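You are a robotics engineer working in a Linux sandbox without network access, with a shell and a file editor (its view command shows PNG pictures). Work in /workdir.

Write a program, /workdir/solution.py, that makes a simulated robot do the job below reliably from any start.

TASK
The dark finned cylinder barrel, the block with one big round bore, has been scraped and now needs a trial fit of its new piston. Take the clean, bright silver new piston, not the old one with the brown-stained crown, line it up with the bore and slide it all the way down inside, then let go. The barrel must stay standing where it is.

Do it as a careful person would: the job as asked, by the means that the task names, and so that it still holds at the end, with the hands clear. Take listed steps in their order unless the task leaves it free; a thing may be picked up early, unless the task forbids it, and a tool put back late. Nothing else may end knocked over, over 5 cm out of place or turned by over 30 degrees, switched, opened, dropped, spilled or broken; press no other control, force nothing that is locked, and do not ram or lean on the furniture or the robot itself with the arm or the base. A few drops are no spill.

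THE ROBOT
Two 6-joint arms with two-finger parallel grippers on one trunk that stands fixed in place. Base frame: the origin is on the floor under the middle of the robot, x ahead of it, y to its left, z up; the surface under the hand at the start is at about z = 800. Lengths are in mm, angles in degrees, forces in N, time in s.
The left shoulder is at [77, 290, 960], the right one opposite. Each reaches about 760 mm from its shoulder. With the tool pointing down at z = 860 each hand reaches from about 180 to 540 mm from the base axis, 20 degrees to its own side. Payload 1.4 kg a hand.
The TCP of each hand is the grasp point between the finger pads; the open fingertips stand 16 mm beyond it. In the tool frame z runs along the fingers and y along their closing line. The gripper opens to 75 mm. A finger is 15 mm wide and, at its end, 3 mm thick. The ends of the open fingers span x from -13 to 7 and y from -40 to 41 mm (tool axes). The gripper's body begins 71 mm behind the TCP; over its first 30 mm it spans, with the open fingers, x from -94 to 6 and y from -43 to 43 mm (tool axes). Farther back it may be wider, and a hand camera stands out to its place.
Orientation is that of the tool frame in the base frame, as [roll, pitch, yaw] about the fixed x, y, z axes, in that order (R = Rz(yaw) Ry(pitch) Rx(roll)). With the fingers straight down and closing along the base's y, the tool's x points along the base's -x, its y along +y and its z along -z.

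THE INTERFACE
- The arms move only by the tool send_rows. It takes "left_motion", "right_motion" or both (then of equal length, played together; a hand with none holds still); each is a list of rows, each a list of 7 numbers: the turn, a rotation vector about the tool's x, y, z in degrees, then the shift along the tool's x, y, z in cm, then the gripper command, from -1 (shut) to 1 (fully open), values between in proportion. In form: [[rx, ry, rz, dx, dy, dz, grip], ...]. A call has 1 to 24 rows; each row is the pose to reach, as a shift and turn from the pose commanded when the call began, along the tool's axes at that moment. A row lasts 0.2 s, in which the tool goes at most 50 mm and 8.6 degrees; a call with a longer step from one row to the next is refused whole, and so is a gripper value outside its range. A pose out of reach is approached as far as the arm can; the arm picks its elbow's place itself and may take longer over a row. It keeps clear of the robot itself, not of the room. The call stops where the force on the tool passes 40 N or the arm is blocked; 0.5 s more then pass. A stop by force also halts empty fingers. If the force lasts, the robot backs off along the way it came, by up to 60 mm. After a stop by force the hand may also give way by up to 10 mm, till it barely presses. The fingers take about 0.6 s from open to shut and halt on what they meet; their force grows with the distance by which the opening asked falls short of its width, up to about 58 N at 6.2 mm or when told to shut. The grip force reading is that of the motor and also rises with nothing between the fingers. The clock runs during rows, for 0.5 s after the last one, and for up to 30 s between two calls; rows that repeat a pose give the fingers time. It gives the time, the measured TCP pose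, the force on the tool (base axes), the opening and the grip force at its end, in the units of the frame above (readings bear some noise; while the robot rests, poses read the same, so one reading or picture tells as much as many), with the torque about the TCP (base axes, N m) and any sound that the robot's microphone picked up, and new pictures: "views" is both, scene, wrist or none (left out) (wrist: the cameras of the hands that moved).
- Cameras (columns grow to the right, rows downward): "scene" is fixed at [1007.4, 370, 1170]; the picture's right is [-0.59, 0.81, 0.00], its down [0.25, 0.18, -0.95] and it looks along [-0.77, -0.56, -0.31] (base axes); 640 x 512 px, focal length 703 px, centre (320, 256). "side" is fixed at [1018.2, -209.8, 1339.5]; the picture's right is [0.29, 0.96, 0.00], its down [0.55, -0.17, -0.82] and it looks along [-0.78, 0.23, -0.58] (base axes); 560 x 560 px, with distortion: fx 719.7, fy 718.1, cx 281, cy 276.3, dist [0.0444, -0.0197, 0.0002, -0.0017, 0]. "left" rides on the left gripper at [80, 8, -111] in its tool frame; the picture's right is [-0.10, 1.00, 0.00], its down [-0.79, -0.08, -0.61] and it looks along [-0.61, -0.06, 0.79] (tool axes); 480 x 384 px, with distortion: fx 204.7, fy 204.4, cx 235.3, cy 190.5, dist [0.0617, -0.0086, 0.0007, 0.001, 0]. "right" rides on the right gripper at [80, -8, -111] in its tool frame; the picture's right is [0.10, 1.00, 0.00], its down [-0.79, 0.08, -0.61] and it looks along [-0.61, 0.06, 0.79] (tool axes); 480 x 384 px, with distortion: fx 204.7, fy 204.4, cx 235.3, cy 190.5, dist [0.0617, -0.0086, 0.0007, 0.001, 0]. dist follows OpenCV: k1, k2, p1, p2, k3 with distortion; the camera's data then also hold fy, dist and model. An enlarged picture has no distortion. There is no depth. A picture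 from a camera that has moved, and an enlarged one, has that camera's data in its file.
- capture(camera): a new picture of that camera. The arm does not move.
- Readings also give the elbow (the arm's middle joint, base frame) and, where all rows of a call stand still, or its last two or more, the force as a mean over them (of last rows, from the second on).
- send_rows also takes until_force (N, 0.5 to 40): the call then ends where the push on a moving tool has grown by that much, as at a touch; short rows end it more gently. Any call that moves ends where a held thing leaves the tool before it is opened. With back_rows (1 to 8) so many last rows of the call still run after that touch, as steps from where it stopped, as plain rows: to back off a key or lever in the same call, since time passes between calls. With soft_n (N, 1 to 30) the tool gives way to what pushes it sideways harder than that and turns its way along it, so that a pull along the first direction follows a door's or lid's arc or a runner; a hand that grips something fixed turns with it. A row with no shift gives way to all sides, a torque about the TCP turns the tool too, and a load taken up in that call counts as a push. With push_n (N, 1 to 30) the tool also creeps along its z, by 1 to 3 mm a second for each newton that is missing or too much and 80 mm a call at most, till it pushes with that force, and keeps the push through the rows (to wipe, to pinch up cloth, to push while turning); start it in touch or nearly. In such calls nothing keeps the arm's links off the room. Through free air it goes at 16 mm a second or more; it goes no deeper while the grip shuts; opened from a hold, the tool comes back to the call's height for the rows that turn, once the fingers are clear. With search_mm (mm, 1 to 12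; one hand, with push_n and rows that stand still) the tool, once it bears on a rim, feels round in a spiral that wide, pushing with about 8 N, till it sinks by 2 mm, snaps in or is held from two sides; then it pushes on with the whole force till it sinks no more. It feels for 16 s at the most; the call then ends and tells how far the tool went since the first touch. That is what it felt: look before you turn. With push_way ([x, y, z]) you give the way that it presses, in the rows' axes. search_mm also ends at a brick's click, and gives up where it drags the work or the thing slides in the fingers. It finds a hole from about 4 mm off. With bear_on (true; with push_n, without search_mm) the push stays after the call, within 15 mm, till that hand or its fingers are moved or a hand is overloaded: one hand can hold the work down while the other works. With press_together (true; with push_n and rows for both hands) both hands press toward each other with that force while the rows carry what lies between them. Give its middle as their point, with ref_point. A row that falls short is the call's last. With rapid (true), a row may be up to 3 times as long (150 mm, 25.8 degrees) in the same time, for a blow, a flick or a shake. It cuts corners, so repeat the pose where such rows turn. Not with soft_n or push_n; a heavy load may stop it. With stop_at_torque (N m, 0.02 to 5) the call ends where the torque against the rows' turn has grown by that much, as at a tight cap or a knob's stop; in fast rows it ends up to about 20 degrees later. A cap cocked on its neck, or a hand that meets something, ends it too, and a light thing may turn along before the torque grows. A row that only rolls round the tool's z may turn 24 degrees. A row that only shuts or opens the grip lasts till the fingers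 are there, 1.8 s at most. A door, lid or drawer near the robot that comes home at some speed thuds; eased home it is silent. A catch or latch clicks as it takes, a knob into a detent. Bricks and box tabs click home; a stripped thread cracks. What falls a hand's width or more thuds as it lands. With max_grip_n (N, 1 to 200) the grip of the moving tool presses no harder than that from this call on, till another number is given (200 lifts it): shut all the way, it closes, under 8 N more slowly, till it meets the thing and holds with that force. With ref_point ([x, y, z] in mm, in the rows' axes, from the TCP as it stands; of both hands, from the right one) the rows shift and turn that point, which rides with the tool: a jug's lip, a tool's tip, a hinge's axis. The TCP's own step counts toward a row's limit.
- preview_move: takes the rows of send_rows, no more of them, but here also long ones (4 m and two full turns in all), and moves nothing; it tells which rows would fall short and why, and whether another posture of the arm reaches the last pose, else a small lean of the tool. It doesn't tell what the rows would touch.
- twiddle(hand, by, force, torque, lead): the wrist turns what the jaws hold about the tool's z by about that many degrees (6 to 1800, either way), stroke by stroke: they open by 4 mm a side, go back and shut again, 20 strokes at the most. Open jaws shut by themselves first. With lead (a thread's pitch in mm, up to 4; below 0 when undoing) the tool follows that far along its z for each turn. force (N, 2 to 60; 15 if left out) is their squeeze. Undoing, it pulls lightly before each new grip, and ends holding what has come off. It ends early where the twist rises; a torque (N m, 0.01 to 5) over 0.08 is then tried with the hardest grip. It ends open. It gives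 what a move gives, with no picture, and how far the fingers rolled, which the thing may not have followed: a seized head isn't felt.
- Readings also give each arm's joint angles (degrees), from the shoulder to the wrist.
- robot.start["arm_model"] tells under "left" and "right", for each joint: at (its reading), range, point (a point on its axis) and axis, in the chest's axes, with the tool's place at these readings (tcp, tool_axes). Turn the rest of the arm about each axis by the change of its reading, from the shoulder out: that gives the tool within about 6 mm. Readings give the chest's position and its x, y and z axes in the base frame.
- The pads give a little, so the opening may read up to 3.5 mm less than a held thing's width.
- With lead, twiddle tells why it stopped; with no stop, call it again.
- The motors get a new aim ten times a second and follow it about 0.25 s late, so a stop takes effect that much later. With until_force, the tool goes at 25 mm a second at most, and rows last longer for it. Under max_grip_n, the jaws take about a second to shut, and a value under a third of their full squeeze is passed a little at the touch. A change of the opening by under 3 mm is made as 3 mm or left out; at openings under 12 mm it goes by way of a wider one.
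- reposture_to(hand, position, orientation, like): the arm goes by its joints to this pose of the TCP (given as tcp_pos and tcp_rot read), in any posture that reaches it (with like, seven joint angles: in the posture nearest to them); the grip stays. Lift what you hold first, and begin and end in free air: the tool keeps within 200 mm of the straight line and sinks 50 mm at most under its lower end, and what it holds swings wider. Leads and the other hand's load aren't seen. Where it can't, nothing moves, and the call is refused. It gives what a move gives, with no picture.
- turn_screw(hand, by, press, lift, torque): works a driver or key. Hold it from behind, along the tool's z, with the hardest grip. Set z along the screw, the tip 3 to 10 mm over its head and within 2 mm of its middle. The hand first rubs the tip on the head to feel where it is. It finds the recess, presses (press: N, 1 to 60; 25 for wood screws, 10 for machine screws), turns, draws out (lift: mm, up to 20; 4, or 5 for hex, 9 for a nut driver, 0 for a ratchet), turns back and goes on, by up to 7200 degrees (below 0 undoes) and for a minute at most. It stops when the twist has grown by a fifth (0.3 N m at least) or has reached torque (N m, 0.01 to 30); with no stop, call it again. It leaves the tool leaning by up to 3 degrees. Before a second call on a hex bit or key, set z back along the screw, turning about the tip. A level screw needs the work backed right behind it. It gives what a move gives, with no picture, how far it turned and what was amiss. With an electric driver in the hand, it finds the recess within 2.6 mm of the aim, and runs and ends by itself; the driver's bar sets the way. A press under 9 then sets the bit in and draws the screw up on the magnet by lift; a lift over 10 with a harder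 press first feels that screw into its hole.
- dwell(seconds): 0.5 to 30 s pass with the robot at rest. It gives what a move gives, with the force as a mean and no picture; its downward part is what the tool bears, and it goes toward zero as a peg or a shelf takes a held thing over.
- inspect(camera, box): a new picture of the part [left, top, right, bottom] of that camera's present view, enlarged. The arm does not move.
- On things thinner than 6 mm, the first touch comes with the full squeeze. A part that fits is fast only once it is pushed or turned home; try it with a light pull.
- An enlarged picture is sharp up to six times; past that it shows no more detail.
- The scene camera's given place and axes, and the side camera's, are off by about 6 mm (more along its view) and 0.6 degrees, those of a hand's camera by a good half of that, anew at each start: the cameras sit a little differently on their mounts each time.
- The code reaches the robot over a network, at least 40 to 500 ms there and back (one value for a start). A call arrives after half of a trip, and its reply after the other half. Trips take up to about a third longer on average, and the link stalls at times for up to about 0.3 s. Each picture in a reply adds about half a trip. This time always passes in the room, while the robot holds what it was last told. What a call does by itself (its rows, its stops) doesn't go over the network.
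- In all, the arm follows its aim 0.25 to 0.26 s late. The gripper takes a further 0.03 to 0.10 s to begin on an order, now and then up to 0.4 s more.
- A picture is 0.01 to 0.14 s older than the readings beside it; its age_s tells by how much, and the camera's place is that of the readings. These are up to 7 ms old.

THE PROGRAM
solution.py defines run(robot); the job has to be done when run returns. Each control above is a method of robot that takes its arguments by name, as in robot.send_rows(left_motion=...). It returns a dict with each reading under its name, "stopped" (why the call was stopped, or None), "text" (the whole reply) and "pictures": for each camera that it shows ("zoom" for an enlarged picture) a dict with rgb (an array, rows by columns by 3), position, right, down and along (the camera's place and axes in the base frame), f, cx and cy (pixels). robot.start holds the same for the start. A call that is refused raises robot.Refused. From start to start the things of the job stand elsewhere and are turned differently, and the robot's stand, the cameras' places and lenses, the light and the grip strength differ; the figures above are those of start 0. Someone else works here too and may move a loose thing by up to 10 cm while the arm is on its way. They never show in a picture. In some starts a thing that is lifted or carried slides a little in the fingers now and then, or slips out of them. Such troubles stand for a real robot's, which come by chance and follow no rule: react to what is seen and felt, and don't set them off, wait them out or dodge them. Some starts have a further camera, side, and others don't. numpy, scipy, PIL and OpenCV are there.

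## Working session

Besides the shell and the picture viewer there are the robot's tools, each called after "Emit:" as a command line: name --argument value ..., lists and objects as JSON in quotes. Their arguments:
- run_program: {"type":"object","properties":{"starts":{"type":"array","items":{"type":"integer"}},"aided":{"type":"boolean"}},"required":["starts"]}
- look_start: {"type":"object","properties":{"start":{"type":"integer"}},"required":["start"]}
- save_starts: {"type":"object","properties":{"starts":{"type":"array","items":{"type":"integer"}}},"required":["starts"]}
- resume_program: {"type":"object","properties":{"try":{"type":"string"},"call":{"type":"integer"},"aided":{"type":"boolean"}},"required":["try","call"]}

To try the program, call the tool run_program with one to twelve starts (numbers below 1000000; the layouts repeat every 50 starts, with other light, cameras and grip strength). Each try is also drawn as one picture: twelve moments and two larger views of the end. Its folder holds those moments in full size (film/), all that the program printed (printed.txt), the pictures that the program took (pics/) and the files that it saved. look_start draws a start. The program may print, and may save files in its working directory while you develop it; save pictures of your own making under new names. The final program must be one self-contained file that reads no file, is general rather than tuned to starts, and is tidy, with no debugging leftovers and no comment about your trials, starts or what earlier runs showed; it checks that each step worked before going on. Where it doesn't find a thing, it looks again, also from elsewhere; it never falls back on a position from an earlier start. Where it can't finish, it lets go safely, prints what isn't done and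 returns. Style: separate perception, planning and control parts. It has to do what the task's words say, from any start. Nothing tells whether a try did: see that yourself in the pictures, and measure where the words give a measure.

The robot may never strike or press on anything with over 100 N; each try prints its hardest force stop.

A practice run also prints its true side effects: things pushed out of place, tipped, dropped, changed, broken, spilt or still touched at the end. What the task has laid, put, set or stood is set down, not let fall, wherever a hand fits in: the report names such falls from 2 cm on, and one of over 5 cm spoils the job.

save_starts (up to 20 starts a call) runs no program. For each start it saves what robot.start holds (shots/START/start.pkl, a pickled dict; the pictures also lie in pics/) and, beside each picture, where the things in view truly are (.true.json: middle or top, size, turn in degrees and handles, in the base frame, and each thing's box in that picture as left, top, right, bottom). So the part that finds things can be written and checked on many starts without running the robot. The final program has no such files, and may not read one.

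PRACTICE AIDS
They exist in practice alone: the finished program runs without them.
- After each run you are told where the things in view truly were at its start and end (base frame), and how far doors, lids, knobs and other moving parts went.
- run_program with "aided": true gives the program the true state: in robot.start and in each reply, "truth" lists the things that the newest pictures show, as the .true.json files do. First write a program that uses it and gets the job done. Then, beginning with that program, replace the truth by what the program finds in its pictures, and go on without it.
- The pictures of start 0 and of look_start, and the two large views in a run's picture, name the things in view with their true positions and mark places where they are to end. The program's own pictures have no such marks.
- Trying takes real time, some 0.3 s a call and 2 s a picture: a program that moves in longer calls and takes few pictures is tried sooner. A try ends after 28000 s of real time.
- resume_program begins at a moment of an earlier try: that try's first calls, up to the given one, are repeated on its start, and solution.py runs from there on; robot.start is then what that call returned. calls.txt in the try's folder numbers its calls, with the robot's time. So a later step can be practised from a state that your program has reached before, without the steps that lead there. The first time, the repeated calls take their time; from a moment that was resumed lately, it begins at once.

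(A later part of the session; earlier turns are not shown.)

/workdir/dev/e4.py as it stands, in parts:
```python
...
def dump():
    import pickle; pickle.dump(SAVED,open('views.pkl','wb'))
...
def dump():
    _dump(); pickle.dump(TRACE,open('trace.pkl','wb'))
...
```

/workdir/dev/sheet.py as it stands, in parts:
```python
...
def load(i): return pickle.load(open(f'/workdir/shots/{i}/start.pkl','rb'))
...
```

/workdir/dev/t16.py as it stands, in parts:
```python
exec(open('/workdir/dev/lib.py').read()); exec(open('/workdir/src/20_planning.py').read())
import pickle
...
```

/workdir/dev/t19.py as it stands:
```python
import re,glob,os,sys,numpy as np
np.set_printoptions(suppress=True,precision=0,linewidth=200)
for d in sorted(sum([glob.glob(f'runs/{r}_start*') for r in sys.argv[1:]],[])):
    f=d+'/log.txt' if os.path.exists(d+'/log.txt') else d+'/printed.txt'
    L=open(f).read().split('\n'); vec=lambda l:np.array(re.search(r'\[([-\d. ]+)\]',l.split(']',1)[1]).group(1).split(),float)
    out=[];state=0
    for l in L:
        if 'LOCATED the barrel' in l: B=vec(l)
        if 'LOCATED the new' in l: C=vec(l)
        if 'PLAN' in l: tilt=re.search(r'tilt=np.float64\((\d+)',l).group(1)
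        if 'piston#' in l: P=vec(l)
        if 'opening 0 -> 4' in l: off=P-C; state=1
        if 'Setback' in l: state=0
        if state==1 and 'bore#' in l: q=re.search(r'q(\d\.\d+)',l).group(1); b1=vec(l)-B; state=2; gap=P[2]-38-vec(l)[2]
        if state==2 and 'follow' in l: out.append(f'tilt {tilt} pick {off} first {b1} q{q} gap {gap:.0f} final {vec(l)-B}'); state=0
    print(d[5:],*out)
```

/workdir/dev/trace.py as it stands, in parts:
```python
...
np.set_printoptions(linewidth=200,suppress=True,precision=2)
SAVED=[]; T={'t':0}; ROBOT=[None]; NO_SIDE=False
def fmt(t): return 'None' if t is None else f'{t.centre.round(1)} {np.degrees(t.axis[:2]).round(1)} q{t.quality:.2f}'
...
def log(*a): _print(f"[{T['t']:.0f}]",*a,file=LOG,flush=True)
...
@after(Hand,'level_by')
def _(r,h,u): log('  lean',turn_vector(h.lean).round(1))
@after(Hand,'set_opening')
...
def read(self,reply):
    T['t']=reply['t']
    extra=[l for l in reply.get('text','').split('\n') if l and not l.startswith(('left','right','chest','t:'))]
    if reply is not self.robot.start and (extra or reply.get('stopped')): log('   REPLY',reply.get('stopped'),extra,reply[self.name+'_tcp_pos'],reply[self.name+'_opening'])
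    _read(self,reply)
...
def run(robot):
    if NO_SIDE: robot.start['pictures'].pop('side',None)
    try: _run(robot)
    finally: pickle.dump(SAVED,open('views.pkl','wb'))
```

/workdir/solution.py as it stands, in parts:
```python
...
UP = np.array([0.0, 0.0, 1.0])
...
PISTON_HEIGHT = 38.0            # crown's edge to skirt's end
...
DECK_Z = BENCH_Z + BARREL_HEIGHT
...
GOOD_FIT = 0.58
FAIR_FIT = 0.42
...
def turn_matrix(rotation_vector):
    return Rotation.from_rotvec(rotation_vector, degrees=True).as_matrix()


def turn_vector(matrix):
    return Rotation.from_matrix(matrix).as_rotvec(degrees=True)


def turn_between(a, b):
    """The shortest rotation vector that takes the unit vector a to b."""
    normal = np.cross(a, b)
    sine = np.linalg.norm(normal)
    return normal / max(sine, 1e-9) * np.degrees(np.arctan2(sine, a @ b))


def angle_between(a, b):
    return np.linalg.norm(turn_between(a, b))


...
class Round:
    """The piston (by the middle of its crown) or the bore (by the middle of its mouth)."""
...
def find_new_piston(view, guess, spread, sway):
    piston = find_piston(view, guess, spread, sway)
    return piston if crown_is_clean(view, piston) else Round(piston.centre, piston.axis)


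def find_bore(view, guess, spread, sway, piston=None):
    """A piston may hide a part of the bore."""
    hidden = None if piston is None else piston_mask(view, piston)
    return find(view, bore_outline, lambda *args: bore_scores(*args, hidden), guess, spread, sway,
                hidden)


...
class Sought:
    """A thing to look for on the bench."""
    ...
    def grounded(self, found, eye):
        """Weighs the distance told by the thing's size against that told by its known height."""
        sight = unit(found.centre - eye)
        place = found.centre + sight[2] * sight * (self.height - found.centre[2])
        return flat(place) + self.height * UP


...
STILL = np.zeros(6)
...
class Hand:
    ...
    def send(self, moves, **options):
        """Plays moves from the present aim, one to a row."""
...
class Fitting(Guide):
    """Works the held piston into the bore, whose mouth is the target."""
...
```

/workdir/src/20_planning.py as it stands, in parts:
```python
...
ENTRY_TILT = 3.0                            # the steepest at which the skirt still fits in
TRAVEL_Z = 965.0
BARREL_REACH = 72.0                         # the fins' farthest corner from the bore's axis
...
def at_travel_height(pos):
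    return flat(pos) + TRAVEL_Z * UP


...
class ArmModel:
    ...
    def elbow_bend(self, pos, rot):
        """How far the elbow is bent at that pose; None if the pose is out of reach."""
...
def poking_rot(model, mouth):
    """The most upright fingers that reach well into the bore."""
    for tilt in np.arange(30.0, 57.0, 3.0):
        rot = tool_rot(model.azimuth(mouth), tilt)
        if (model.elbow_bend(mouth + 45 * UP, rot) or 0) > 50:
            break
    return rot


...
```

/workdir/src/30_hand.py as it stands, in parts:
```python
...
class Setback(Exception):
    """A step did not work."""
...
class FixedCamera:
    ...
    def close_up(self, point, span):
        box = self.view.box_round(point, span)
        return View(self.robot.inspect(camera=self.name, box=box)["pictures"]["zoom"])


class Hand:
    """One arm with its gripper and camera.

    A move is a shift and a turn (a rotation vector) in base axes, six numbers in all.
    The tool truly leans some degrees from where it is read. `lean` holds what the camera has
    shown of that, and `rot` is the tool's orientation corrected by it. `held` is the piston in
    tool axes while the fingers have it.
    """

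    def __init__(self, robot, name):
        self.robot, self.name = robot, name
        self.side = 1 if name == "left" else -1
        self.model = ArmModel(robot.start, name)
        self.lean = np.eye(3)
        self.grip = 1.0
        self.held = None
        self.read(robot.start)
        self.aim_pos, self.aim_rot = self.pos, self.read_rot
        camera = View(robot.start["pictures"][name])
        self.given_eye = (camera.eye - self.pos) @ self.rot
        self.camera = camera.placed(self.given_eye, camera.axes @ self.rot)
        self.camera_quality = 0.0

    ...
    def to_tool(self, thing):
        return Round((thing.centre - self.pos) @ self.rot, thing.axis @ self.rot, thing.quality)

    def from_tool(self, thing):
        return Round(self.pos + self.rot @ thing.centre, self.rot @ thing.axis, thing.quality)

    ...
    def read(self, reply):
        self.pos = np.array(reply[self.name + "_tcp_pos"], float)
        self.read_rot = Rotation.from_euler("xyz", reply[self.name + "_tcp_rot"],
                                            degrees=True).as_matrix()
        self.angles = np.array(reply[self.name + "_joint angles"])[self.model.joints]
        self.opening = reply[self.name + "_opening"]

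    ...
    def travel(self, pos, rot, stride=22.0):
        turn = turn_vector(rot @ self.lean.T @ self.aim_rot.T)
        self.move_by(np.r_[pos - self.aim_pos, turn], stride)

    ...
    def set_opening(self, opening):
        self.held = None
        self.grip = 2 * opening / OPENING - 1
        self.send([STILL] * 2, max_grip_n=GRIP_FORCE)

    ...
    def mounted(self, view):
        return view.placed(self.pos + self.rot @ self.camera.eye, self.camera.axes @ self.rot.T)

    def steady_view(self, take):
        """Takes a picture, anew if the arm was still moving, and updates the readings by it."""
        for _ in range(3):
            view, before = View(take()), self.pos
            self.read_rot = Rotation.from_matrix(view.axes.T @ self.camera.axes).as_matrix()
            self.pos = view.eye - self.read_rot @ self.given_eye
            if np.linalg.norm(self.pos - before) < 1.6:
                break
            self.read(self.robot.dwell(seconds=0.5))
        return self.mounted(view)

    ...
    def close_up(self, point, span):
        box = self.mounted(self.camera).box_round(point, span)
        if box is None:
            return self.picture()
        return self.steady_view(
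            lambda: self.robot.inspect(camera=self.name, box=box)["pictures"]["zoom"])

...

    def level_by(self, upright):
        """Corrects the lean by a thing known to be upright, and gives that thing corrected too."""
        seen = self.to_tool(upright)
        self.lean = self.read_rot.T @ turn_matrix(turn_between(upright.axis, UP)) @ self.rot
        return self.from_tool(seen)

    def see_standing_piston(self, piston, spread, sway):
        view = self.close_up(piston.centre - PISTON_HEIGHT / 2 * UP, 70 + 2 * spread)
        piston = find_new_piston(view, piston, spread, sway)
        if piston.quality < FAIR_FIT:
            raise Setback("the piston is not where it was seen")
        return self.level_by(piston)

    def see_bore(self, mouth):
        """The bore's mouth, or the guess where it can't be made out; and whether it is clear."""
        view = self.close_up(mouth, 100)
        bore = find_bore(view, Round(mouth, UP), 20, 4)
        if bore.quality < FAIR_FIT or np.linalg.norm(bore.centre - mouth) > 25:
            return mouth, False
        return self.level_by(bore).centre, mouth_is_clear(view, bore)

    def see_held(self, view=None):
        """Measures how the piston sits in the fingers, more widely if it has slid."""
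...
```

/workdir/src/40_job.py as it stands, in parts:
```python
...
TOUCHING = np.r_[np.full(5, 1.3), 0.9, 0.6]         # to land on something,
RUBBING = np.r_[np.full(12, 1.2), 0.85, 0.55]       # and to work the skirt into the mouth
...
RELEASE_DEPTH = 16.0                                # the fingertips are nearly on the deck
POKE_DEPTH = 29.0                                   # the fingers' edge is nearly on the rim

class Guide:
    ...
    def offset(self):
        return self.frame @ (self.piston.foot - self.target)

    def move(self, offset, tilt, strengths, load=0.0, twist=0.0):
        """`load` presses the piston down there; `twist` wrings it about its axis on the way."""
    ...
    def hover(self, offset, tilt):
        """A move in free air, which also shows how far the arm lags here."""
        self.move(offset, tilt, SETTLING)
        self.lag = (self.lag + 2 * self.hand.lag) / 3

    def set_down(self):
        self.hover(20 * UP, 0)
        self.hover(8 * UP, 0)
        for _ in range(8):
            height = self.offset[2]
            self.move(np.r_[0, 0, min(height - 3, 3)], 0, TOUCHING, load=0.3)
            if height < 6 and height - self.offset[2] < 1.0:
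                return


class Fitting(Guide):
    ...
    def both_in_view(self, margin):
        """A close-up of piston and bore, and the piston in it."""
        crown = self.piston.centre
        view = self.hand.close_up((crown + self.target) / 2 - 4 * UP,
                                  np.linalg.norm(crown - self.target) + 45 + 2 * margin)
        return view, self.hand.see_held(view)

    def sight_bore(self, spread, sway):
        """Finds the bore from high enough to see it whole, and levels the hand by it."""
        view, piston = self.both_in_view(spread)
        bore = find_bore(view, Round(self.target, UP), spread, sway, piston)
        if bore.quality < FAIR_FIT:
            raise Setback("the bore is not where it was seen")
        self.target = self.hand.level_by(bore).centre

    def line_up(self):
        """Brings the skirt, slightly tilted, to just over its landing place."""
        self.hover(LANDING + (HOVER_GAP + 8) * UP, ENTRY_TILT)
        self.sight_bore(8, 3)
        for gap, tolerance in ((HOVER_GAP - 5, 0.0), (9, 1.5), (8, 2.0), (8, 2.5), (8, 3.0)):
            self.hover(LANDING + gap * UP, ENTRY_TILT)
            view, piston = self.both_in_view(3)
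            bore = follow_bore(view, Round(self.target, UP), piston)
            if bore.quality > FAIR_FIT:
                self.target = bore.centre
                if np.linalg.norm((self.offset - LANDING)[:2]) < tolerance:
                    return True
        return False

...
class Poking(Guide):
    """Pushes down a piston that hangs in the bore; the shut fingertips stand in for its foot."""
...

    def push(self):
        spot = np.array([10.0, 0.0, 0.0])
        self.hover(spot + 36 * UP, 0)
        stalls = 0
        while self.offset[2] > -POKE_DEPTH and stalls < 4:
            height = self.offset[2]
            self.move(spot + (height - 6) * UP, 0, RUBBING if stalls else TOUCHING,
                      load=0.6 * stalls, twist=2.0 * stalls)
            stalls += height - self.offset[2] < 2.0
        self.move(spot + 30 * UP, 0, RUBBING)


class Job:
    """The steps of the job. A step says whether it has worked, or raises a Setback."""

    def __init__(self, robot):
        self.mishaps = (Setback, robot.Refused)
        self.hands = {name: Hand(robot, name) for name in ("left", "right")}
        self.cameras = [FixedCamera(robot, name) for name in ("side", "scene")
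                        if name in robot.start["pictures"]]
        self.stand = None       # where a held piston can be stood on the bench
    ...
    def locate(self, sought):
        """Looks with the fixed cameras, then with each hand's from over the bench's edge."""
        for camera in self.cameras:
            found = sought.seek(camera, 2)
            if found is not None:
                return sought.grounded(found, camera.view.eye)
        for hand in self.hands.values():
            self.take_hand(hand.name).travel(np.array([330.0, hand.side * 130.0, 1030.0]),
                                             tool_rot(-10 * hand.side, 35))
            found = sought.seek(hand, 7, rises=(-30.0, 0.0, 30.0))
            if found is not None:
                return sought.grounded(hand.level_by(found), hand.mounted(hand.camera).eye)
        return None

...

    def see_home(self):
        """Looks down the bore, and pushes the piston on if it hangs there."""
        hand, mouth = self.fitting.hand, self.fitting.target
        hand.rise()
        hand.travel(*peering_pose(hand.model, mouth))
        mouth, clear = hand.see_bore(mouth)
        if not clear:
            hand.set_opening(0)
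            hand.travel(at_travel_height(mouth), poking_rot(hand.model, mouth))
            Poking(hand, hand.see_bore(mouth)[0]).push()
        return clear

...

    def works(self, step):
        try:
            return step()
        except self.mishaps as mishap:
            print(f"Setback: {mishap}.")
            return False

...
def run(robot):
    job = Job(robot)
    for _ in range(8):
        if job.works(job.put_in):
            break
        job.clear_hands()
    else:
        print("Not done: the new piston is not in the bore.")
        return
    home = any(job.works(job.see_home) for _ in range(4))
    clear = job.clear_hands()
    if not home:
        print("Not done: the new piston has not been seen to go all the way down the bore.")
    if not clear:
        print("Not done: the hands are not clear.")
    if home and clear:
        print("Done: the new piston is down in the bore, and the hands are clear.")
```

```bash
cd /workdir && python - <<'EOF'
p='src/30_hand.py'; s=open(p).read()
s=s.replace('''    The tool truly leans some degrees from where it is read. `lean` holds what the camera has
    shown of that, and `rot` is the tool's orientation corrected by it. `held` is the piston in
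    tool axes while the fingers have it.
''','''    The tool truly leans some degrees from where it is read, and hangs higher or lower. `lean` and
    `sag` hold what the camera has shown of that; `pos` and `rot` are corrected by them. `held` is
    the piston in tool axes while the fingers have it.
''')
s=s.replace('''        self.lean = np.eye(3)
''','''        self.lean, self.sag = np.eye(3), np.zeros(3)
''')
s=s.replace('''np.array(reply[self.name + "_tcp_pos"], float)''','''reply[self.name + "_tcp_pos"] + self.sag''')
s=s.replace('''view.eye - self.read_rot @ self.given_eye''','''view.eye - self.read_rot @ self.given_eye + self.sag''')
old=s[s.index('    def level_by'):s.index('    def see_standing_piston')]
s=s.replace(old,'''    def level_by(self, upright, height):
        """Corrects lean and sag by a thing known to be upright at that height; gives its place."""
        seen = self.to_tool(upright)
        self.lean = self.read_rot.T @ turn_matrix(turn_between(upright.axis, UP)) @ self.rot
        shift = (height - self.from_tool(seen).centre[2]) * UP
        self.sag, self.pos, self.aim_pos = self.sag + shift, self.pos + shift, self.aim_pos + shift
        return self.from_tool(seen)

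''')
s=s.replace('''    def see_standing_piston(self, piston, spread, sway):
        view = self.close_up(piston.centre - PISTON_HEIGHT / 2 * UP, 70 + 2 * spread)
        piston = find_new_piston(view, piston, spread, sway)
''','''    def see_standing_piston(self, guess, spread, sway):
        view = self.close_up(guess.centre - PISTON_HEIGHT / 2 * UP, 70 + 2 * spread)
        piston = find_new_piston(view, guess, spread, sway)
''').replace("return self.level_by(piston)","return self.level_by(piston, guess.centre[2])")
s=s.replace("self.level_by(bore).centre","self.level_by(bore, DECK_Z).centre")
open(p,'w').write(s)

p='src/20_planning.py'; s=open(p).read()
s=s.replace("TRAVEL_Z = 965.0","TRAVEL_Z = 985.0")
s=s.replace("(model.elbow_bend(mouth + 45 * UP, rot) or 0) > 50","(model.elbow_bend(mouth + 45 * UP, rot) or 0) > 40")
open(p,'w').write(s)

p='src/40_job.py'; s=open(p).read()
s=s.replace('''        self.hover(20 * UP, 0)
        self.hover(8 * UP, 0)
        for _ in range(8):
            height = self.offset[2]
            self.move(np.r_[0, 0, min(height - 3, 3)], 0, TOUCHING, load=0.3)
            if height < 6 and height - self.offset[2] < 1.0:
                return
''','''        self.hover(25 * UP, 0)
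        self.hand.see_held()
        self.hover(10 * UP, 0)
        for _ in range(8):
            height = self.offset[2]
            self.move(min(height - 3, 3) * UP, 0, TOUCHING, load=0.3)
            if height < 8 and height - self.offset[2] < 1.0:
                return
''')
old=s[s.index('    def sight_bore'):s.index('    def line_up')]
s=s.replace(old,'''    def sight_bore(self, spread, sway):
        """Finds the bore, from higher up if the piston hides it, and levels the hand by it."""
        for rise, quality in ((0, GOOD_FIT), (25, GOOD_FIT), (25, FAIR_FIT)):
            if rise:
                self.hover(self.offset + [10, 0, rise], ENTRY_TILT)
            view, piston = self.both_in_view(spread + rise / 2)
            bore = find_bore(view, Round(self.target, UP), spread + rise / 2, sway, piston)
            if bore.quality > quality:
                self.target = self.hand.level_by(bore, DECK_Z).centre
                return
        raise Setback("the bore is not where it was seen")

''')
old=s[s.index('    def push(self)'):s.index('class Job')]
s=s.replace(old,'''    def push(self, spot):
        self.hover(spot + 36 * UP, 0)
        stalls = 0
        while self.offset[2] > -POKE_DEPTH and stalls < 3:
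            height = self.offset[2]
            self.move(spot + (height - 8) * UP, 0, RUBBING, load=0.3 + 0.8 * stalls)
            stalls += height - self.offset[2] < 2.0
        self.move(spot + 30 * UP, 0, RUBBING)


''')
s=s.replace('''POKE_DEPTH = 29.0 ''','''POKE_SPOTS = [np.array([x, y, 0.0]) for x, y in ((10, 0), (4, 11), (4, -11), (-3, 0), (14, 0))]
POKE_DEPTH = 29.0 ''')
s=s.replace("return sought.grounded(hand.level_by(found), hand.mounted(hand.camera).eye)","return hand.level_by(found, sought.height).centre")
s=s.replace('''    def see_home(self):
        """Looks down the bore, and pushes the piston on if it hangs there."""''','''    def see_home(self, spot):
        """Looks down the bore. A piston that hangs there is pushed at that spot of its crown."""''')
s=s.replace("hand.see_bore(mouth)[0]).push()","hand.see_bore(mouth)[0]).push(spot)")
s=s.replace('''    def works(self, step):
        try:
            return step()''','''    def works(self, step, *arguments):
        try:
            return step(*arguments)''')
s=s.replace("any(job.works(job.see_home) for _ in range(4))","any(job.works(job.see_home, spot) for spot in 2 * POKE_SPOTS)")
open(p,'w').write(s)
p='dev/trace.py'; s=open(p).read()
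s=s.replace("def _(r,h,u): log('  lean',turn_vector(h.lean).round(1))","def _(r,h,u,z): log('  lean',turn_vector(h.lean).round(1),'sag',h.sag[2].round(1))")
open(p,'w').write(s)
EOF
cat > dev/m22.py <<'EOF'
def truth(robot):
    r=robot.capture(camera='side'); log('TRUTH',[(o['name'][:6],o['centre'],o['tilt'],o['yaw']) for o in r['truth'] if o['name'] in('new piston','cylinder barrel')])
def run(robot):
  try:
    st=pickle.load(open('/workdir/shots/30/start.pkl','rb')); cur=dict(robot.start); robot.start=st
    h=Hand(robot,'right'); h.read(cur); h.aim_pos,h.aim_rot=h.pos,h.read_rot; h.grip=.52; h.lean=turn_matrix([1.5,7,-2.4]); h.camera.eye=h.camera.eye-np.array([1.1,-.6,.6])
    mouth=h.level_by(find_bore(h.close_up([636.5,-34,915.],100),Round(np.array([636.5,-34,915.]),UP),20,4),DECK_Z).centre
    truth(robot)
    h.set_opening(0); R=poking_rot(h.model,mouth); log('tilt',angle_between(R[:,2],-UP)); h.travel(at_travel_height(mouth),R)
    mouth=h.see_bore(mouth)[0]
    p=Poking(h,mouth); m=p.move
    def mv(*a,**k): m(*a,**k); truth(robot) if p.offset[2]<-10 else 0
    p.move=mv
    for k in ORDER: p.push(POKE_SPOTS[k])
  finally: pickle.dump(SAVED,open('views.pkl','wb'))
ORDER=[0,1,2]
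EOF
cat src/*.py dev/trace.py dev/m22.py > solution.py
```

```text
(no output)
```

Emit:
resume_program --try "046_start30" --call 56 --aided true

```text
start 30: the program ran to its end; ended at 240 s after 53 calls; force stops 0; side effects: none; picture: runs/049_start30/film.png
truly, at the start (base frame, mm): new piston middle [557.0, -222.0, 820.0], turned 160.0 degrees; cylinder bore top [637.0, -37.0, 800.0], turned 69.0 degrees; dowel pin middle [642.0, -2.0, 888.0], turned 39.0 degrees; dowel pin middle [632.0, -72.0, 888.0], turned 39.0 degrees; cylinder barrel middle [632.0, -28.0, 844.0], turned 39.0 degrees
truly, at the end (base frame, mm): new piston middle [639.0, -39.0, 820.0], turned 171.0 degrees; cylinder bore top [639.0, -39.0, 800.0], turned 74.0 degrees; dowel pin middle [637.0, -74.0, 888.0], turned 44.0 degrees; dowel pin middle [641.0, -3.0, 888.0], turned 44.0 degrees; cylinder barrel middle [634.0, -30.0, 844.0], turned 44.0 degrees; petrol bottle middle [882.0, -121.0, 843.0], turned 149.0 degrees; bottle cap middle [947.0, -12.0, 843.0], turned 149.0 degrees; air filter box middle [784.0, 288.0, 843.0], turned -90.0 degrees; pliers middle [970.0, 170.0, 808.0], turned 38.0 degrees
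```

```bash
cd /workdir && cat runs/049*/log.txt | cut -c1-200
```

```text
[107]   bore#0 [636.3 -32.2 915.3] [ 0.1 -0.5] q0.51 moved [-0.2  1.8  0.3] 0.5s
[107]   lean [ 1.8  7.1 -2.8] sag -27.1
[107] TRUTH [('new pi', [639.0, -39.0, 850.0], 0, 171.0), ('cylind', [634.0, -30.0, 844.0], 0, 44.0)]
[111] opening 0 -> 0.0 at [ 542.    -74.3  1049.61]
[111] tilt 48.00000000000001
[113]   bore#1 [638.1 -31.7 891.4] [-0.1 -0.1] q0.51 moved [1.6 1.9 3.4] 0.6s
[113]   lean [ 1.9  7.2 -2.8] sag -30.5
[113] mouth clear False [162.  27.] 115.0
[120] MOVE to [10.  0. 36.] t0.0 F0.0 w0 -> [10.   0.  30.2] [ 0.5 -0.1] bend 57
[124] MOVE to [10.   0.  22.2] t0.0 F0.3 w0 -> [ 7.6 -0.1 16. ] [0.8 0. ] bend 61
[128] MOVE to [10.  0.  8.] t0.0 F0.3 w0 -> [9.8 0.3 7.1] [0.3 0.1] bend 62
[132] MOVE to [10.   0.  -0.9] t0.0 F0.3 w0 -> [ 9.3 -0.9 -1.6] [0.5 0.1] bend 64
[135] MOVE to [10.   0.  -9.6] t0.0 F0.3 w0 -> [  8.8  -0.1 -12.7] [0.3 0. ] bend 66
[135] TRUTH [('new pi', [639.0, -39.0, 850.0], 0, 171.0), ('cylind', [634.0, -30.0, 844.0], 0, 44.0)]
[139] MOVE to [ 10.    0.  -20.7] t0.0 F0.3 w0 -> [ 10.6  -1.2 -19.2] [-0.  -0.1] bend 67
[139] TRUTH [('new pi', [639.0, -39.0, 850.0], 0, 171.0), ('cylind', [634.0, -30.0, 844.0], 0, 44.0)]
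[143] MOVE to [ 10.    0.  -27.2] t0.0 F0.3 w0 -> [ 14.9   0.  -19.7] [-1.3  0. ] bend 67
[143] TRUTH [('new pi', [639.0, -38.0, 850.0], 0, 171.0), ('cylind', [634.0, -30.0, 844.0], 0, 44.0)]
[147] MOVE to [ 10.    0.  -27.7] t0.0 F1.1 w0 -> [ 13.8   1.2 -20.2] [-1. -0.] bend 67
[147] TRUTH [('new pi', [639.0, -38.0, 850.0], 0, 171.0), ('cylind', [634.0, -30.0, 844.0], 0, 44.0)]
[152] MOVE to [ 10.    0.  -28.2] t0.0 F1.9 w0 -> [ 14.    0.1 -21. ] [-1. -0.] bend 67
[152] TRUTH [('new pi', [639.0, -38.0, 850.0], 0, 171.0), ('cylind', [634.0, -30.0, 844.0], 0, 44.0)]
[156] MOVE to [10.  0. 30.] t0.0 F0.0 w0 -> [ 8.5 -0.6 27.9] [0.4 0. ] bend 59
[158] MOVE to [ 4. 11. 36.] t0.0 F0.0 w0 -> [ 3.8 11.5 37.5] [ 0.1 -0. ] bend 60
[162] MOVE to [ 4.  11.  29.5] t0.0 F0.3 w0 -> [ 3.6 11.3 26.7] [ 0.3 -0.1] bend 62
[166] MOVE to [ 4.  11.  18.7] t0.0 F0.3 w0 -> [ 2.6 10.5 15.1] [ 0.5 -0.1] bend 64
[170] MOVE to [ 4.  11.   7.1] t0.0 F0.3 w0 -> [ 3.4 10.3  3.6] [ 0.4 -0.2] bend 66
[174] MOVE to [ 4.  11.  -4.4] t0.0 F0.3 w0 -> [ 3.1 10.2 -4.9] [0.2 0. ] bend 68
[178] MOVE to [  4.   11.  -12.9] t0.0 F0.3 w0 -> [  2.7  12.  -16.9] [ 0.6 -0. ] bend 69
[178] TRUTH [('new pi', [639.0, -38.0, 850.0], 0, 171.0), ('cylind', [634.0, -30.0, 844.0], 0, 44.0)]
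[182] MOVE to [  4.   11.  -24.9] t0.0 F0.3 w0 -> [  4.5   9.  -24.4] [-0.4  0.1] bend 71
[182] TRUTH [('new pi', [639.0, -39.0, 820.0], 0, 171.0), ('cylind', [634.0, -30.0, 844.0], 0, 44.0)]
[186] MOVE to [  4.   11.  -32.4] t0.0 F0.3 w0 -> [  7.4   8.4 -26. ] [-1.2  0.2] bend 72
[186] TRUTH [('new pi', [639.0, -39.0, 820.0], 0, 171.0), ('cylind', [634.0, -30.0, 844.0], 0, 44.0)]
[190] MOVE to [  4.  11. -34.] t0.0 F1.1 w0 -> [  8.    7.1 -28. ] [-1.2  0.2] bend 71
[190] TRUTH [('new pi', [639.0, -39.0, 820.0], 0, 171.0), ('cylind', [634.0, -30.0, 844.0], 0, 44.0)]
[194] MOVE to [  4.  11. -36.] t0.0 F1.9 w0 -> [  9.2   6.  -29.4] [-1.4  0. ] bend 71
[194] TRUTH [('new pi', [639.0, -39.0, 820.0], 0, 171.0), ('cylind', [634.0, -30.0, 844.0], 0, 44.0)]
[198] MOVE to [ 4. 11. 30.] t0.0 F0.0 w0 -> [ 3.2  8.9 29.4] [ 0.1 -0. ] bend 62
[201] MOVE to [  4. -11.  36.] t0.0 F0.0 w0 -> [  3.8 -11.3  35.9] [-0.  -0.2] bend 61
[204] MOVE to [  4.  -11.   27.9] t0.0 F0.3 w0 -> [  4.3 -11.3  25.9] [0.3 0.1] bend 62
[208] MOVE to [  4.  -11.   17.9] t0.0 F0.3 w0 -> [  2.7 -10.5  14.3] [0.8 0.2] bend 64
[212] MOVE to [  4.  -11.    6.3] t0.0 F0.3 w0 -> [  2.2 -11.1   3.9] [0.5 0. ] bend 66
[216] MOVE to [  4.  -11.   -4.1] t0.0 F0.3 w0 -> [  3.2 -10.9  -8.2] [0.6 0.1] bend 68
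[220] MOVE to [  4.  -11.  -16.2] t0.0 F0.3 w0 -> [  3.4 -10.3 -19.5] [0.4 0.1] bend 69
[220] TRUTH [('new pi', [639.0, -39.0, 820.0], 0, 171.0), ('cylind', [634.0, -30.0, 844.0], 0, 44.0)]
[224] MOVE to [  4.  -11.  -27.5] t0.0 F0.3 w0 -> [  5.4 -10.2 -23.7] [-0.4 -0. ] bend 70
[224] TRUTH [('new pi', [639.0, -39.0, 820.0], 0, 171.0), ('cylind', [634.0, -30.0, 844.0], 0, 44.0)]
[228] MOVE to [  4.  -11.  -31.7] t0.0 F0.3 w0 -> [  8.5  -9.3 -25. ] [-1.3 -0.1] bend 71
[228] TRUTH [('new pi', [639.0, -39.0, 820.0], 0, 171.0), ('cylind', [634.0, -30.0, 844.0], 0, 44.0)]
[232] MOVE to [  4. -11. -33.] t0.0 F1.1 w0 -> [  8.7  -7.9 -26.5] [-1.3 -0.1] bend 71
[232] TRUTH [('new pi', [639.0, -39.0, 820.0], 0, 171.0), ('cylind', [634.0, -30.0, 844.0], 0, 44.0)]
[236] MOVE to [  4.  -11.  -34.5] t0.0 F1.9 w0 -> [  9.8  -6.8 -28.2] [-1.2 -0. ] bend 71
[236] TRUTH [('new pi', [639.0, -39.0, 820.0], 0, 171.0), ('cylind', [634.0, -30.0, 844.0], 0, 44.0)]
[240] MOVE to [  4. -11.  30.] t0.0 F0.0 w0 -> [  4.5 -11.   25.7] [0.2 0.1] bend 62
```

```bash
cd /workdir && sed -i "s/    if NO_SIDE: robot/    if NO_SIDE=='half' and int(robot.start['pictures']['scene']['position'][0])%2 or NO_SIDE is True: log('NO SIDE'); robot/; s/NO_SIDE=False/NO_SIDE='half'/" dev/trace.py && cat src/*.py dev/trace.py > solution.py && tail -8 solution.py
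```

```text
    if reply is not self.robot.start and (extra or reply.get('stopped')): log('   REPLY',reply.get('stopped'),extra,reply[self.name+'_tcp_pos'],reply[self.name+'_opening'])
    _read(self,reply)
Hand.read=read
_run=run
def run(robot):
    if NO_SIDE=='half' and int(robot.start['pictures']['scene']['position'][0])%2 or NO_SIDE is True: log('NO SIDE'); robot.start['pictures'].pop('side',None)
    try: _run(robot)
    finally: pickle.dump(SAVED,open('views.pkl','wb'))
```

Emit:
run_program --starts '[36,37,38,39,40,41,42,43,44,45,46,48]'

```text
start 36: the program ran to its end; ended at 111 s after 57 calls; force stops 0; side effects: none; picture: runs/050_start36/film.png
truly, at the start (base frame, mm): new piston middle [471.0, 4.0, 820.0], turned -87.0 degrees; dowel pin middle [488.0, 204.0, 888.0], turned -162.0 degrees; dowel pin middle [524.0, 266.0, 888.0], turned -162.0 degrees; cylinder barrel middle [507.0, 225.0, 844.0], turned -162.0 degrees
truly, at the end (base frame, mm): new piston middle [506.0, 235.0, 820.0], turned -48.0 degrees; dowel pin middle [524.0, 266.0, 888.0], turned -161.0 degrees; dowel pin middle [489.0, 204.0, 888.0], turned -161.0 degrees; cylinder barrel middle [507.0, 225.0, 844.0], turned -161.0 degrees
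Setback: the piston is not where it was seen.
Done: the new piston is down in the bore, and the hands are clear.

start 37: the program ran to its end; ended at 161 s after 88 calls; force stops 0; side effects: none; picture: runs/050_start37/film.png
truly, at the start (base frame, mm): new piston middle [566.0, -132.0, 820.0], turned 83.0 degrees; cylinder bore top [494.0, 96.0, 800.0], turned -13.0 degrees; dowel pin middle [458.0, 97.0, 888.0], turned -43.0 degrees; cylinder barrel middle [502.0, 102.0, 844.0], turned -43.0 degrees; dowel pin middle [530.0, 95.0, 888.0], turned -43.0 degrees
truly, at the end (base frame, mm): new piston middle [494.0, 96.0, 820.0], turned 112.0 degrees; cylinder bore top [494.0, 96.0, 800.0], turned -13.0 degrees; dowel pin middle [458.0, 97.0, 888.0], turned -43.0 degrees; cylinder barrel middle [502.0, 102.0, 844.0], turned -43.0 degrees; dowel pin middle [530.0, 95.0, 888.0], turned -43.0 degrees
Setback: the piston has slipped out of the fingers.
Setback: the piston has slipped out of the fingers.
Done: the new piston is down in the bore, and the hands are clear.

start 38: the program ran to its end; ended at 102 s after 51 calls; force stops 0; side effects: none; picture: runs/050_start38/film.png
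truly, at the start (base frame, mm): new piston middle [639.0, -96.0, 820.0], turned -165.0 degrees; cylinder bore top [464.0, 128.0, 800.0], turned 59.0 degrees; dowel pin middle [452.0, 94.0, 888.0], turned 29.0 degrees; dowel pin middle [476.0, 162.0, 888.0], turned 29.0 degrees; cylinder barrel middle [461.0, 137.0, 844.0], turned 29.0 degrees
truly, at the end (base frame, mm): new piston middle [464.0, 128.0, 820.0], turned -139.0 degrees; cylinder bore top [464.0, 128.0, 800.0], turned 59.0 degrees; dowel pin middle [476.0, 162.0, 888.0], turned 29.0 degrees; cylinder barrel middle [461.0, 137.0, 844.0], turned 29.0 degrees; dowel pin middle [452.0, 94.0, 888.0], turned 29.0 degrees
Done: the new piston is down in the bore, and the hands are clear.

start 39: the program ran to its end; ended at 94 s after 46 calls; force stops 0; side effects: none; picture: runs/050_start39/film.png
truly, at the start (base frame, mm): new piston middle [620.0, -40.0, 820.0], turned -125.0 degrees; cylinder bore top [491.0, 210.0, 800.0], turned -171.0 degrees; dowel pin middle [458.0, 197.0, 888.0], turned 159.0 degrees; cylinder barrel middle [486.0, 202.0, 844.0], turned 159.0 degrees; dowel pin middle [524.0, 223.0, 888.0], turned 159.0 degrees
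truly, at the end (base frame, mm): new piston middle [491.0, 210.0, 820.0], turned -107.0 degrees; cylinder bore top [491.0, 210.0, 800.0], turned -171.0 degrees; dowel pin middle [458.0, 197.0, 888.0], turned 159.0 degrees; cylinder barrel middle [486.0, 202.0, 844.0], turned 159.0 degrees; dowel pin middle [524.0, 223.0, 888.0], turned 159.0 degrees
Done: the new piston is down in the bore, and the hands are clear.

start 40: the program ran to its end; ended at 78 s after 43 calls; force stops 0; side effects: none; picture: runs/050_start40/film.png
truly, at the start (base frame, mm): new piston middle [499.0, -163.0, 820.0], turned -149.0 degrees; cylinder bore top [512.0, 103.0, 800.0], turned 113.0 degrees; dowel pin middle [491.0, 132.0, 888.0], turned 83.0 degrees; cylinder barrel middle [503.0, 106.0, 844.0], turned 83.0 degrees; dowel pin middle [533.0, 74.0, 888.0], turned 83.0 degrees
truly, at the end (base frame, mm): new piston middle [512.0, 103.0, 820.0], turned -133.0 degrees; cylinder bore top [512.0, 103.0, 800.0], turned 113.0 degrees; dowel pin middle [491.0, 132.0, 888.0], turned 83.0 degrees; cylinder barrel middle [503.0, 106.0, 844.0], turned 83.0 degrees
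Done: the new piston is down in the bore, and the hands are clear.

start 41: the program ran to its end; ended at 85 s after 43 calls; force stops 0; side effects: none; picture: runs/050_start41/film.png
truly, at the start (base frame, mm): new piston middle [431.0, -32.0, 820.0], turned -150.0 degrees; cylinder bore top [503.0, 190.0, 800.0], turned 31.0 degrees; dowel pin middle [477.0, 165.0, 888.0], turned 2.0 degrees; dowel pin middle [529.0, 215.0, 888.0], turned 1.0 degrees; cylinder barrel middle [505.0, 200.0, 844.0], turned 1.0 degrees; air filter box middle [684.0, 338.0, 843.0], turned -90.0 degrees; pressure plate middle [634.0, 445.0, 812.0], turned -90.0 degrees; large spanner middle [600.0, 525.0, 804.0], turned 144.0 degrees
truly, at the end (base frame, mm): new piston middle [503.0, 190.0, 820.0], turned -123.0 degrees; cylinder bore top [503.0, 190.0, 800.0], turned 31.0 degrees; dowel pin middle [477.0, 165.0, 888.0], turned 2.0 degrees; dowel pin middle [529.0, 215.0, 888.0], turned 1.0 degrees; cylinder barrel middle [505.0, 200.0, 844.0], turned 1.0 degrees; large spanner middle [600.0, 525.0, 804.0], turned 144.0 degrees; engine bracket middle [605.0, 548.0, 802.0], turned 144.0 degrees; medium spanner middle [592.0, 598.0, 803.0], turned 136.0 degrees
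Done: the new piston is down in the bore, and the hands are clear.

start 42: the program ran to its end; ended at 123 s after 67 calls; force stops 0; side effects: none; picture: runs/050_start42/film.png
truly, at the start (base frame, mm): new piston middle [618.0, -30.0, 820.0], turned 68.0 degrees; cylinder bore top [491.0, 111.0, 800.0], turned 39.0 degrees; dowel pin middle [469.0, 83.0, 888.0], turned 9.0 degrees; dowel pin middle [513.0, 139.0, 888.0], turned 9.0 degrees; cylinder barrel middle [491.0, 121.0, 844.0], turned 9.0 degrees
truly, at the end (base frame, mm): new piston middle [491.0, 111.0, 820.0], turned 91.0 degrees; cylinder bore top [491.0, 111.0, 800.0], turned 37.0 degrees; dowel pin middle [514.0, 138.0, 888.0], turned 7.0 degrees; dowel pin middle [467.0, 84.0, 888.0], turned 7.0 degrees; cylinder barrel middle [491.0, 121.0, 844.0], turned 7.0 degrees
Setback: the piston has slipped out of the fingers.
Done: the new piston is down in the bore, and the hands are clear.

start 43: the program ran to its end; ended at 76 s after 39 calls; force stops 0; side effects: none; picture: runs/050_start43/film.png
truly, at the start (base frame, mm): new piston middle [460.0, -110.0, 820.0], turned -51.0 degrees; cylinder bore top [490.0, 76.0, 800.0], turned -93.0 degrees; dowel pin middle [484.0, 111.0, 888.0], turned -123.0 degrees; dowel pin middle [496.0, 41.0, 888.0], turned -123.0 degrees; cylinder barrel middle [497.0, 69.0, 844.0], turned -123.0 degrees; air filter box middle [684.0, 288.0, 843.0], turned -90.0 degrees
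truly, at the end (base frame, mm): new piston middle [490.0, 76.0, 820.0], turned -33.0 degrees; cylinder bore top [490.0, 76.0, 800.0], turned -93.0 degrees; large spanner middle [600.0, 475.0, 804.0], turned 144.0 degrees; dowel pin middle [484.0, 111.0, 888.0], turned -123.0 degrees; medium spanner middle [592.0, 547.0, 803.0], turned 136.0 degrees; engine bracket middle [605.0, 498.0, 802.0], turned 144.0 degrees; pressure plate middle [634.0, 395.0, 812.0], turned -90.0 degrees
Done: the new piston is down in the bore, and the hands are clear.

start 44: the program ran to its end; ended at 93 s after 43 calls; force stops 0; side effects: none; picture: runs/050_start44/film.png
truly, at the start (base frame, mm): new piston middle [538.0, -140.0, 820.0], turned 165.0 degrees; cylinder bore top [501.0, 64.0, 800.0], turned 151.0 degrees; dowel pin middle [467.0, 74.0, 888.0], turned 121.0 degrees; cylinder barrel middle [492.0, 61.0, 844.0], turned 121.0 degrees; dowel pin middle [535.0, 53.0, 888.0], turned 121.0 degrees
truly, at the end (base frame, mm): new piston middle [501.0, 64.0, 820.0], turned -174.0 degrees; cylinder bore top [501.0, 64.0, 800.0], turned 151.0 degrees; dowel pin middle [467.0, 74.0, 888.0], turned 121.0 degrees
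Done: the new piston is down in the bore, and the hands are clear.

start 45: the program ran to its end; ended at 74 s after 37 calls; force stops 0; side effects: none; picture: runs/050_start45/film.png
truly, at the start (base frame, mm): new piston middle [447.0, -108.0, 820.0], turned -167.0 degrees; dowel pin middle [552.0, 28.0, 888.0], turned 156.0 degrees; cylinder barrel middle [580.0, 31.0, 844.0], turned 156.0 degrees; dowel pin middle [620.0, 50.0, 888.0], turned 156.0 degrees
truly, at the end (base frame, mm): new piston middle [586.0, 39.0, 820.0], turned -147.0 degrees
Done: the new piston is down in the bore, and the hands are clear.

start 46: the program ran to its end; ended at 176 s after 91 calls; force stops 0; side effects: none; picture: runs/050_start46/film.png
truly, at the start (base frame, mm): new piston middle [587.0, 7.0, 820.0], turned 137.0 degrees; cylinder bore top [676.0, 156.0, 800.0], turned -111.0 degrees; dowel pin middle [670.0, 121.0, 888.0], turned -141.0 degrees; dowel pin middle [682.0, 191.0, 888.0], turned -141.0 degrees; cylinder barrel middle [681.0, 147.0, 844.0], turned -141.0 degrees
truly, at the end (base frame, mm): new piston middle [676.0, 156.0, 820.0], turned 163.0 degrees; cylinder bore top [676.0, 156.0, 800.0], turned -111.0 degrees
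Setback: the piston is not where it was seen.
Setback: the piston has slipped out of the fingers.
Setback: the piston has slipped out of the fingers.
Done: the new piston is down in the bore, and the hands are clear.

start 48: the program ran to its end; ended at 121 s after 49 calls; force stops 0; side effects: none; picture: runs/050_start48/film.png
truly, at the start (base frame, mm): new piston middle [569.0, -91.0, 820.0], turned 80.0 degrees; cylinder bore top [626.0, 30.0, 800.0], turned -29.0 degrees; dowel pin middle [592.0, 40.0, 888.0], turned -59.0 degrees; cylinder barrel middle [635.0, 33.0, 844.0], turned -59.0 degrees; dowel pin middle [660.0, 19.0, 888.0], turned -59.0 degrees
truly, at the end (base frame, mm): new piston middle [626.0, 30.0, 820.0], turned 86.0 degrees; cylinder bore top [626.0, 30.0, 800.0], turned -29.0 degrees
Done: the new piston is down in the bore, and the hands are clear.
```

```bash
cd /workdir; python dev/t19.py 050; for n in 36 37 38 39 40 41 42 43 44 45 46 48; do echo "== $n $(grep -c 'NO SIDE' runs/050_start$n/log.txt) moves $(grep -c MOVE runs/050_start$n/log.txt) rubs $(grep -c 't2.3\|t3.0 F[12]' runs/050_start$n/log.txt)"; grep -E "mouth clear|fingers \[" runs/050_start$n/log.txt | cut -c1-200;  grep REPLY runs/050_start$n/log.txt | cut -c1-50,220-; done
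```

```text
050_start36 tilt 46 pick [-9. -2. -0.] first [-5.  1. -3.] q0.80 gap 55 final [-6. -0.  0.]
050_start37 tilt 48 pick [-6. 12.  1.] first [-9. 21.  4.] q0.83 gap 47 final [-11.  21.   0.]
050_start38 tilt 46 pick [9. 8. 0.] first [10.  9.  2.] q0.82 gap 48 final [10.  9. -0.]
050_start39 tilt 54 pick [4. 8. 0.] first [ 4. 14. -3.] q0.82 gap 61 final [ 4. 12.  0.]
050_start40 tilt 50 pick [-3.  1. -0.] first [-3.  0. -4.] q0.84 gap 58 final [-4. -1.  0.]
050_start41 tilt 46 pick [-10. -12.   0.] first [-4. -7. -2.] q0.86 gap 56 final [-5. -8.  0.]
050_start42 tilt 50 pick [ 8. -9.  0.] first [  8. -10.   1.] q0.77 gap 49 final [  7. -10.   0.]
050_start43 tilt 46 pick [-1. 14.  0.] first [-2. 13. -1.] q0.86 gap 53 final [-3. 11.  0.]
050_start44 tilt 46 pick [ 0. -6.  0.] first [  2. -10.   3.] q0.81 gap 52 final [  1. -10.   0.]
050_start45 tilt 50 pick [-5.  8.  0.] first [-5. 10. -2.] q0.81 gap 55 final [-5.  9.  0.]
050_start46 tilt 58 pick [-8. -5.  0.] first [-4. -0. -0.] q0.85 gap 50 final [-4. -1.  0.]
050_start48 tilt 58 pick [13. -0.  0.] first [11. -0.  3.] q0.70 gap 46 final [9. 0. 1.]
== 36 1 moves 14 rubs 2
[0]   fingers [1.1 0.3 1.4] 0.53
[106] mouth clear True [13.33  9.33] 118.0
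== 37 1 moves 8 rubs 1
[0]   fingers [-3.6 -0.9  6.9] 0.56
[154] mouth clear True [11.33 21.33] 106.333336
[36]    REPLY stopped in row 7 (right hand): the h one'] [537.9, -131.8, 941.8] 8.0
[75]    REPLY stopped in row 10 (right hand): the ed one'] [515.2, -144.9, 983.2] 0.0
== 38 0 moves 13 rubs 4
[0]   fingers [-2.  -2.3 -0.1] 0.65
[96] mouth clear True [ 9.67 16.  ] 105.333336
== 39 0 moves 8 rubs 1
[0]   fingers [-4.1  2.  -1.8] 0.5
[89] mouth clear True [16.   12.67] 137.33333
== 40 1 moves 10 rubs 1
[0]   fingers [-1.8 -0.4  0.2] 0.52
[72] mouth clear True [16.67 11.  ] 154.0
== 41 0 moves 8 rubs 1
[0]   fingers [ 4.  -3.1  2.6] 0.55
[80] mouth clear True [10.   10.33] 113.0
== 42 0 moves 7 rubs 1
[0]   fingers [ 2.9 -1.3 -6.4] 0.59
[116] mouth clear True [ 6.   21.67] 101.0
[33]    REPLY stopped in row 9 (right hand): the h one'] [587.1, -44.8, 952.3] 0.0
== 43 1 moves 8 rubs 1
[0]   fingers [ 6.   3.1 -2.3] 0.58
[70] mouth clear True [14.67 10.67] 126.333336
== 44 0 moves 9 rubs 1
[0]   fingers [-2.5  0.5 -1.9] 0.59
[86] mouth clear True [12.   22.67] 126.333336
== 45 1 moves 7 rubs 1
[0]   fingers [ 2.2  2.6 -1.5] 0.58
[68] mouth clear True [13.33 13.  ] 137.0
== 46 0 moves 10 rubs 1
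[0]   fingers [ 4.   2.7 -3.1] 0.55
[171] mouth clear True [15.   12.67] 118.333336
[54]    REPLY stopped in row 7 (left hand): the hene'] [564.8, -38.4, 919.9] 14.3
[89]    REPLY stopped in row 10 (left hand): the h one'] [542.6, -26.3, 967.3] 0.0
== 48 1 moves 11 rubs 1
[0]   fingers [ 1.6  4.5 -3.8] 0.57
[113] mouth clear True [14.67 19.33] 109.333336
```

View /workdir/runs/050_start46/film.png

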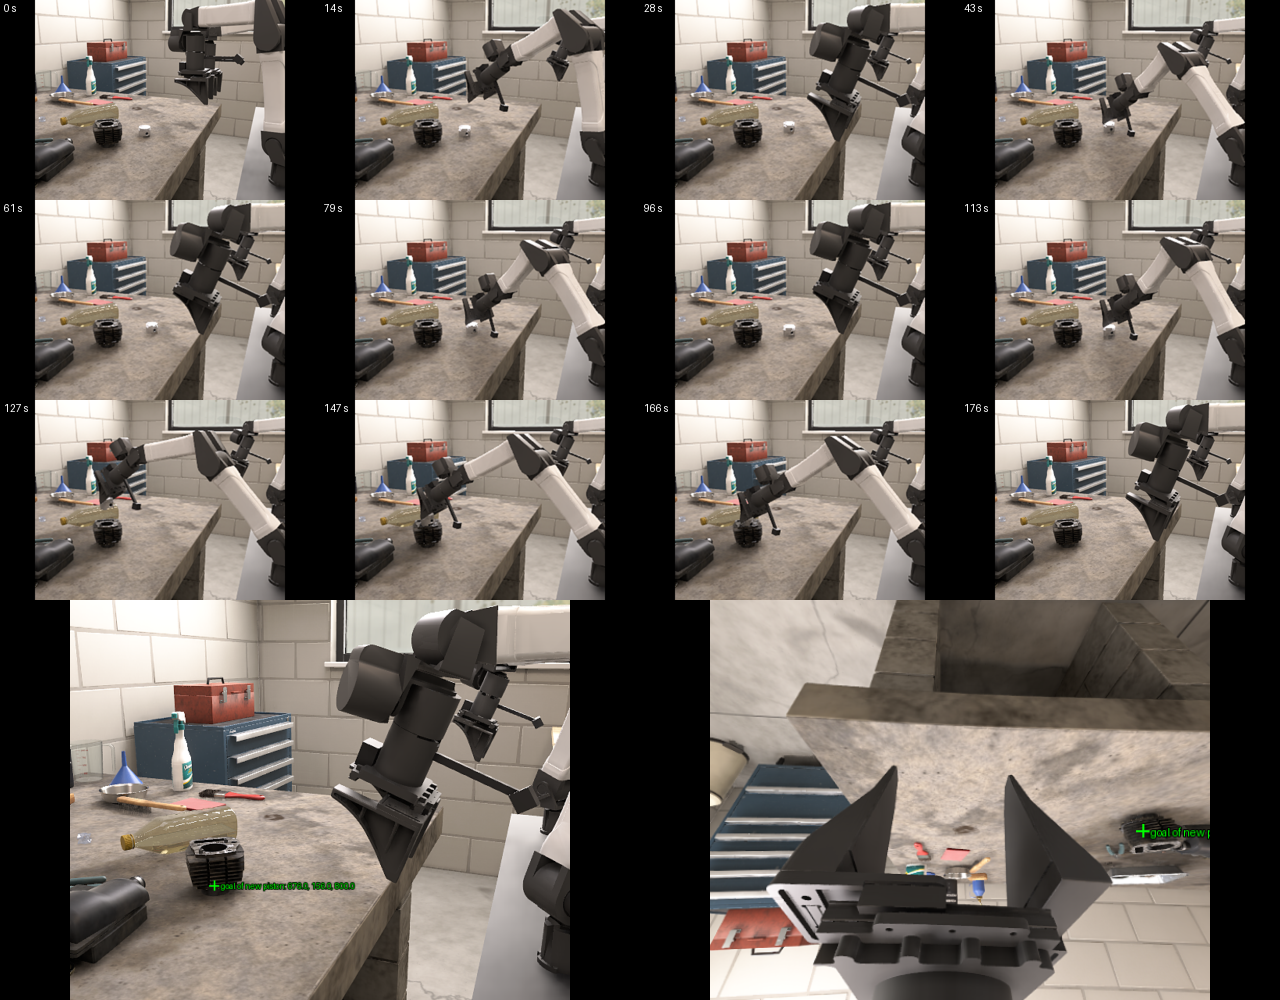

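```bash
cd /workdir && cat > dev/m23.py <<'EOF'
# force: no fixed cameras; drop over the barrel
_seek=Sought.seek
def seek(self,camera,sway,rises=(0.,)): return None if isinstance(camera,FixedCamera) else _seek(self,camera,sway,rises)
Sought.seek=seek
_hover=Fitting.hover; N=[0]
def hover(self,offset,tilt):
    _hover(self,offset,tilt); N[0]+=1
    if N[0]==DROP[0]:
        h=self.hand; log('FORCED DROP at',self.offset); held=h.held; h.set_opening(60); h.rise() if self.offset[2]<20 else 0; h.set_opening(0); h.held=held; h.send([STILL])
Fitting.hover=hover
DROP=[0]; _r2=run
def run(robot):
    DROP[0]=1+int(abs(robot.start['pictures']['scene']['position'][1]))%3; _r2(robot)
EOF
cat src/*.py dev/trace.py dev/m23.py > solution.py
```

```text
(no output)
```

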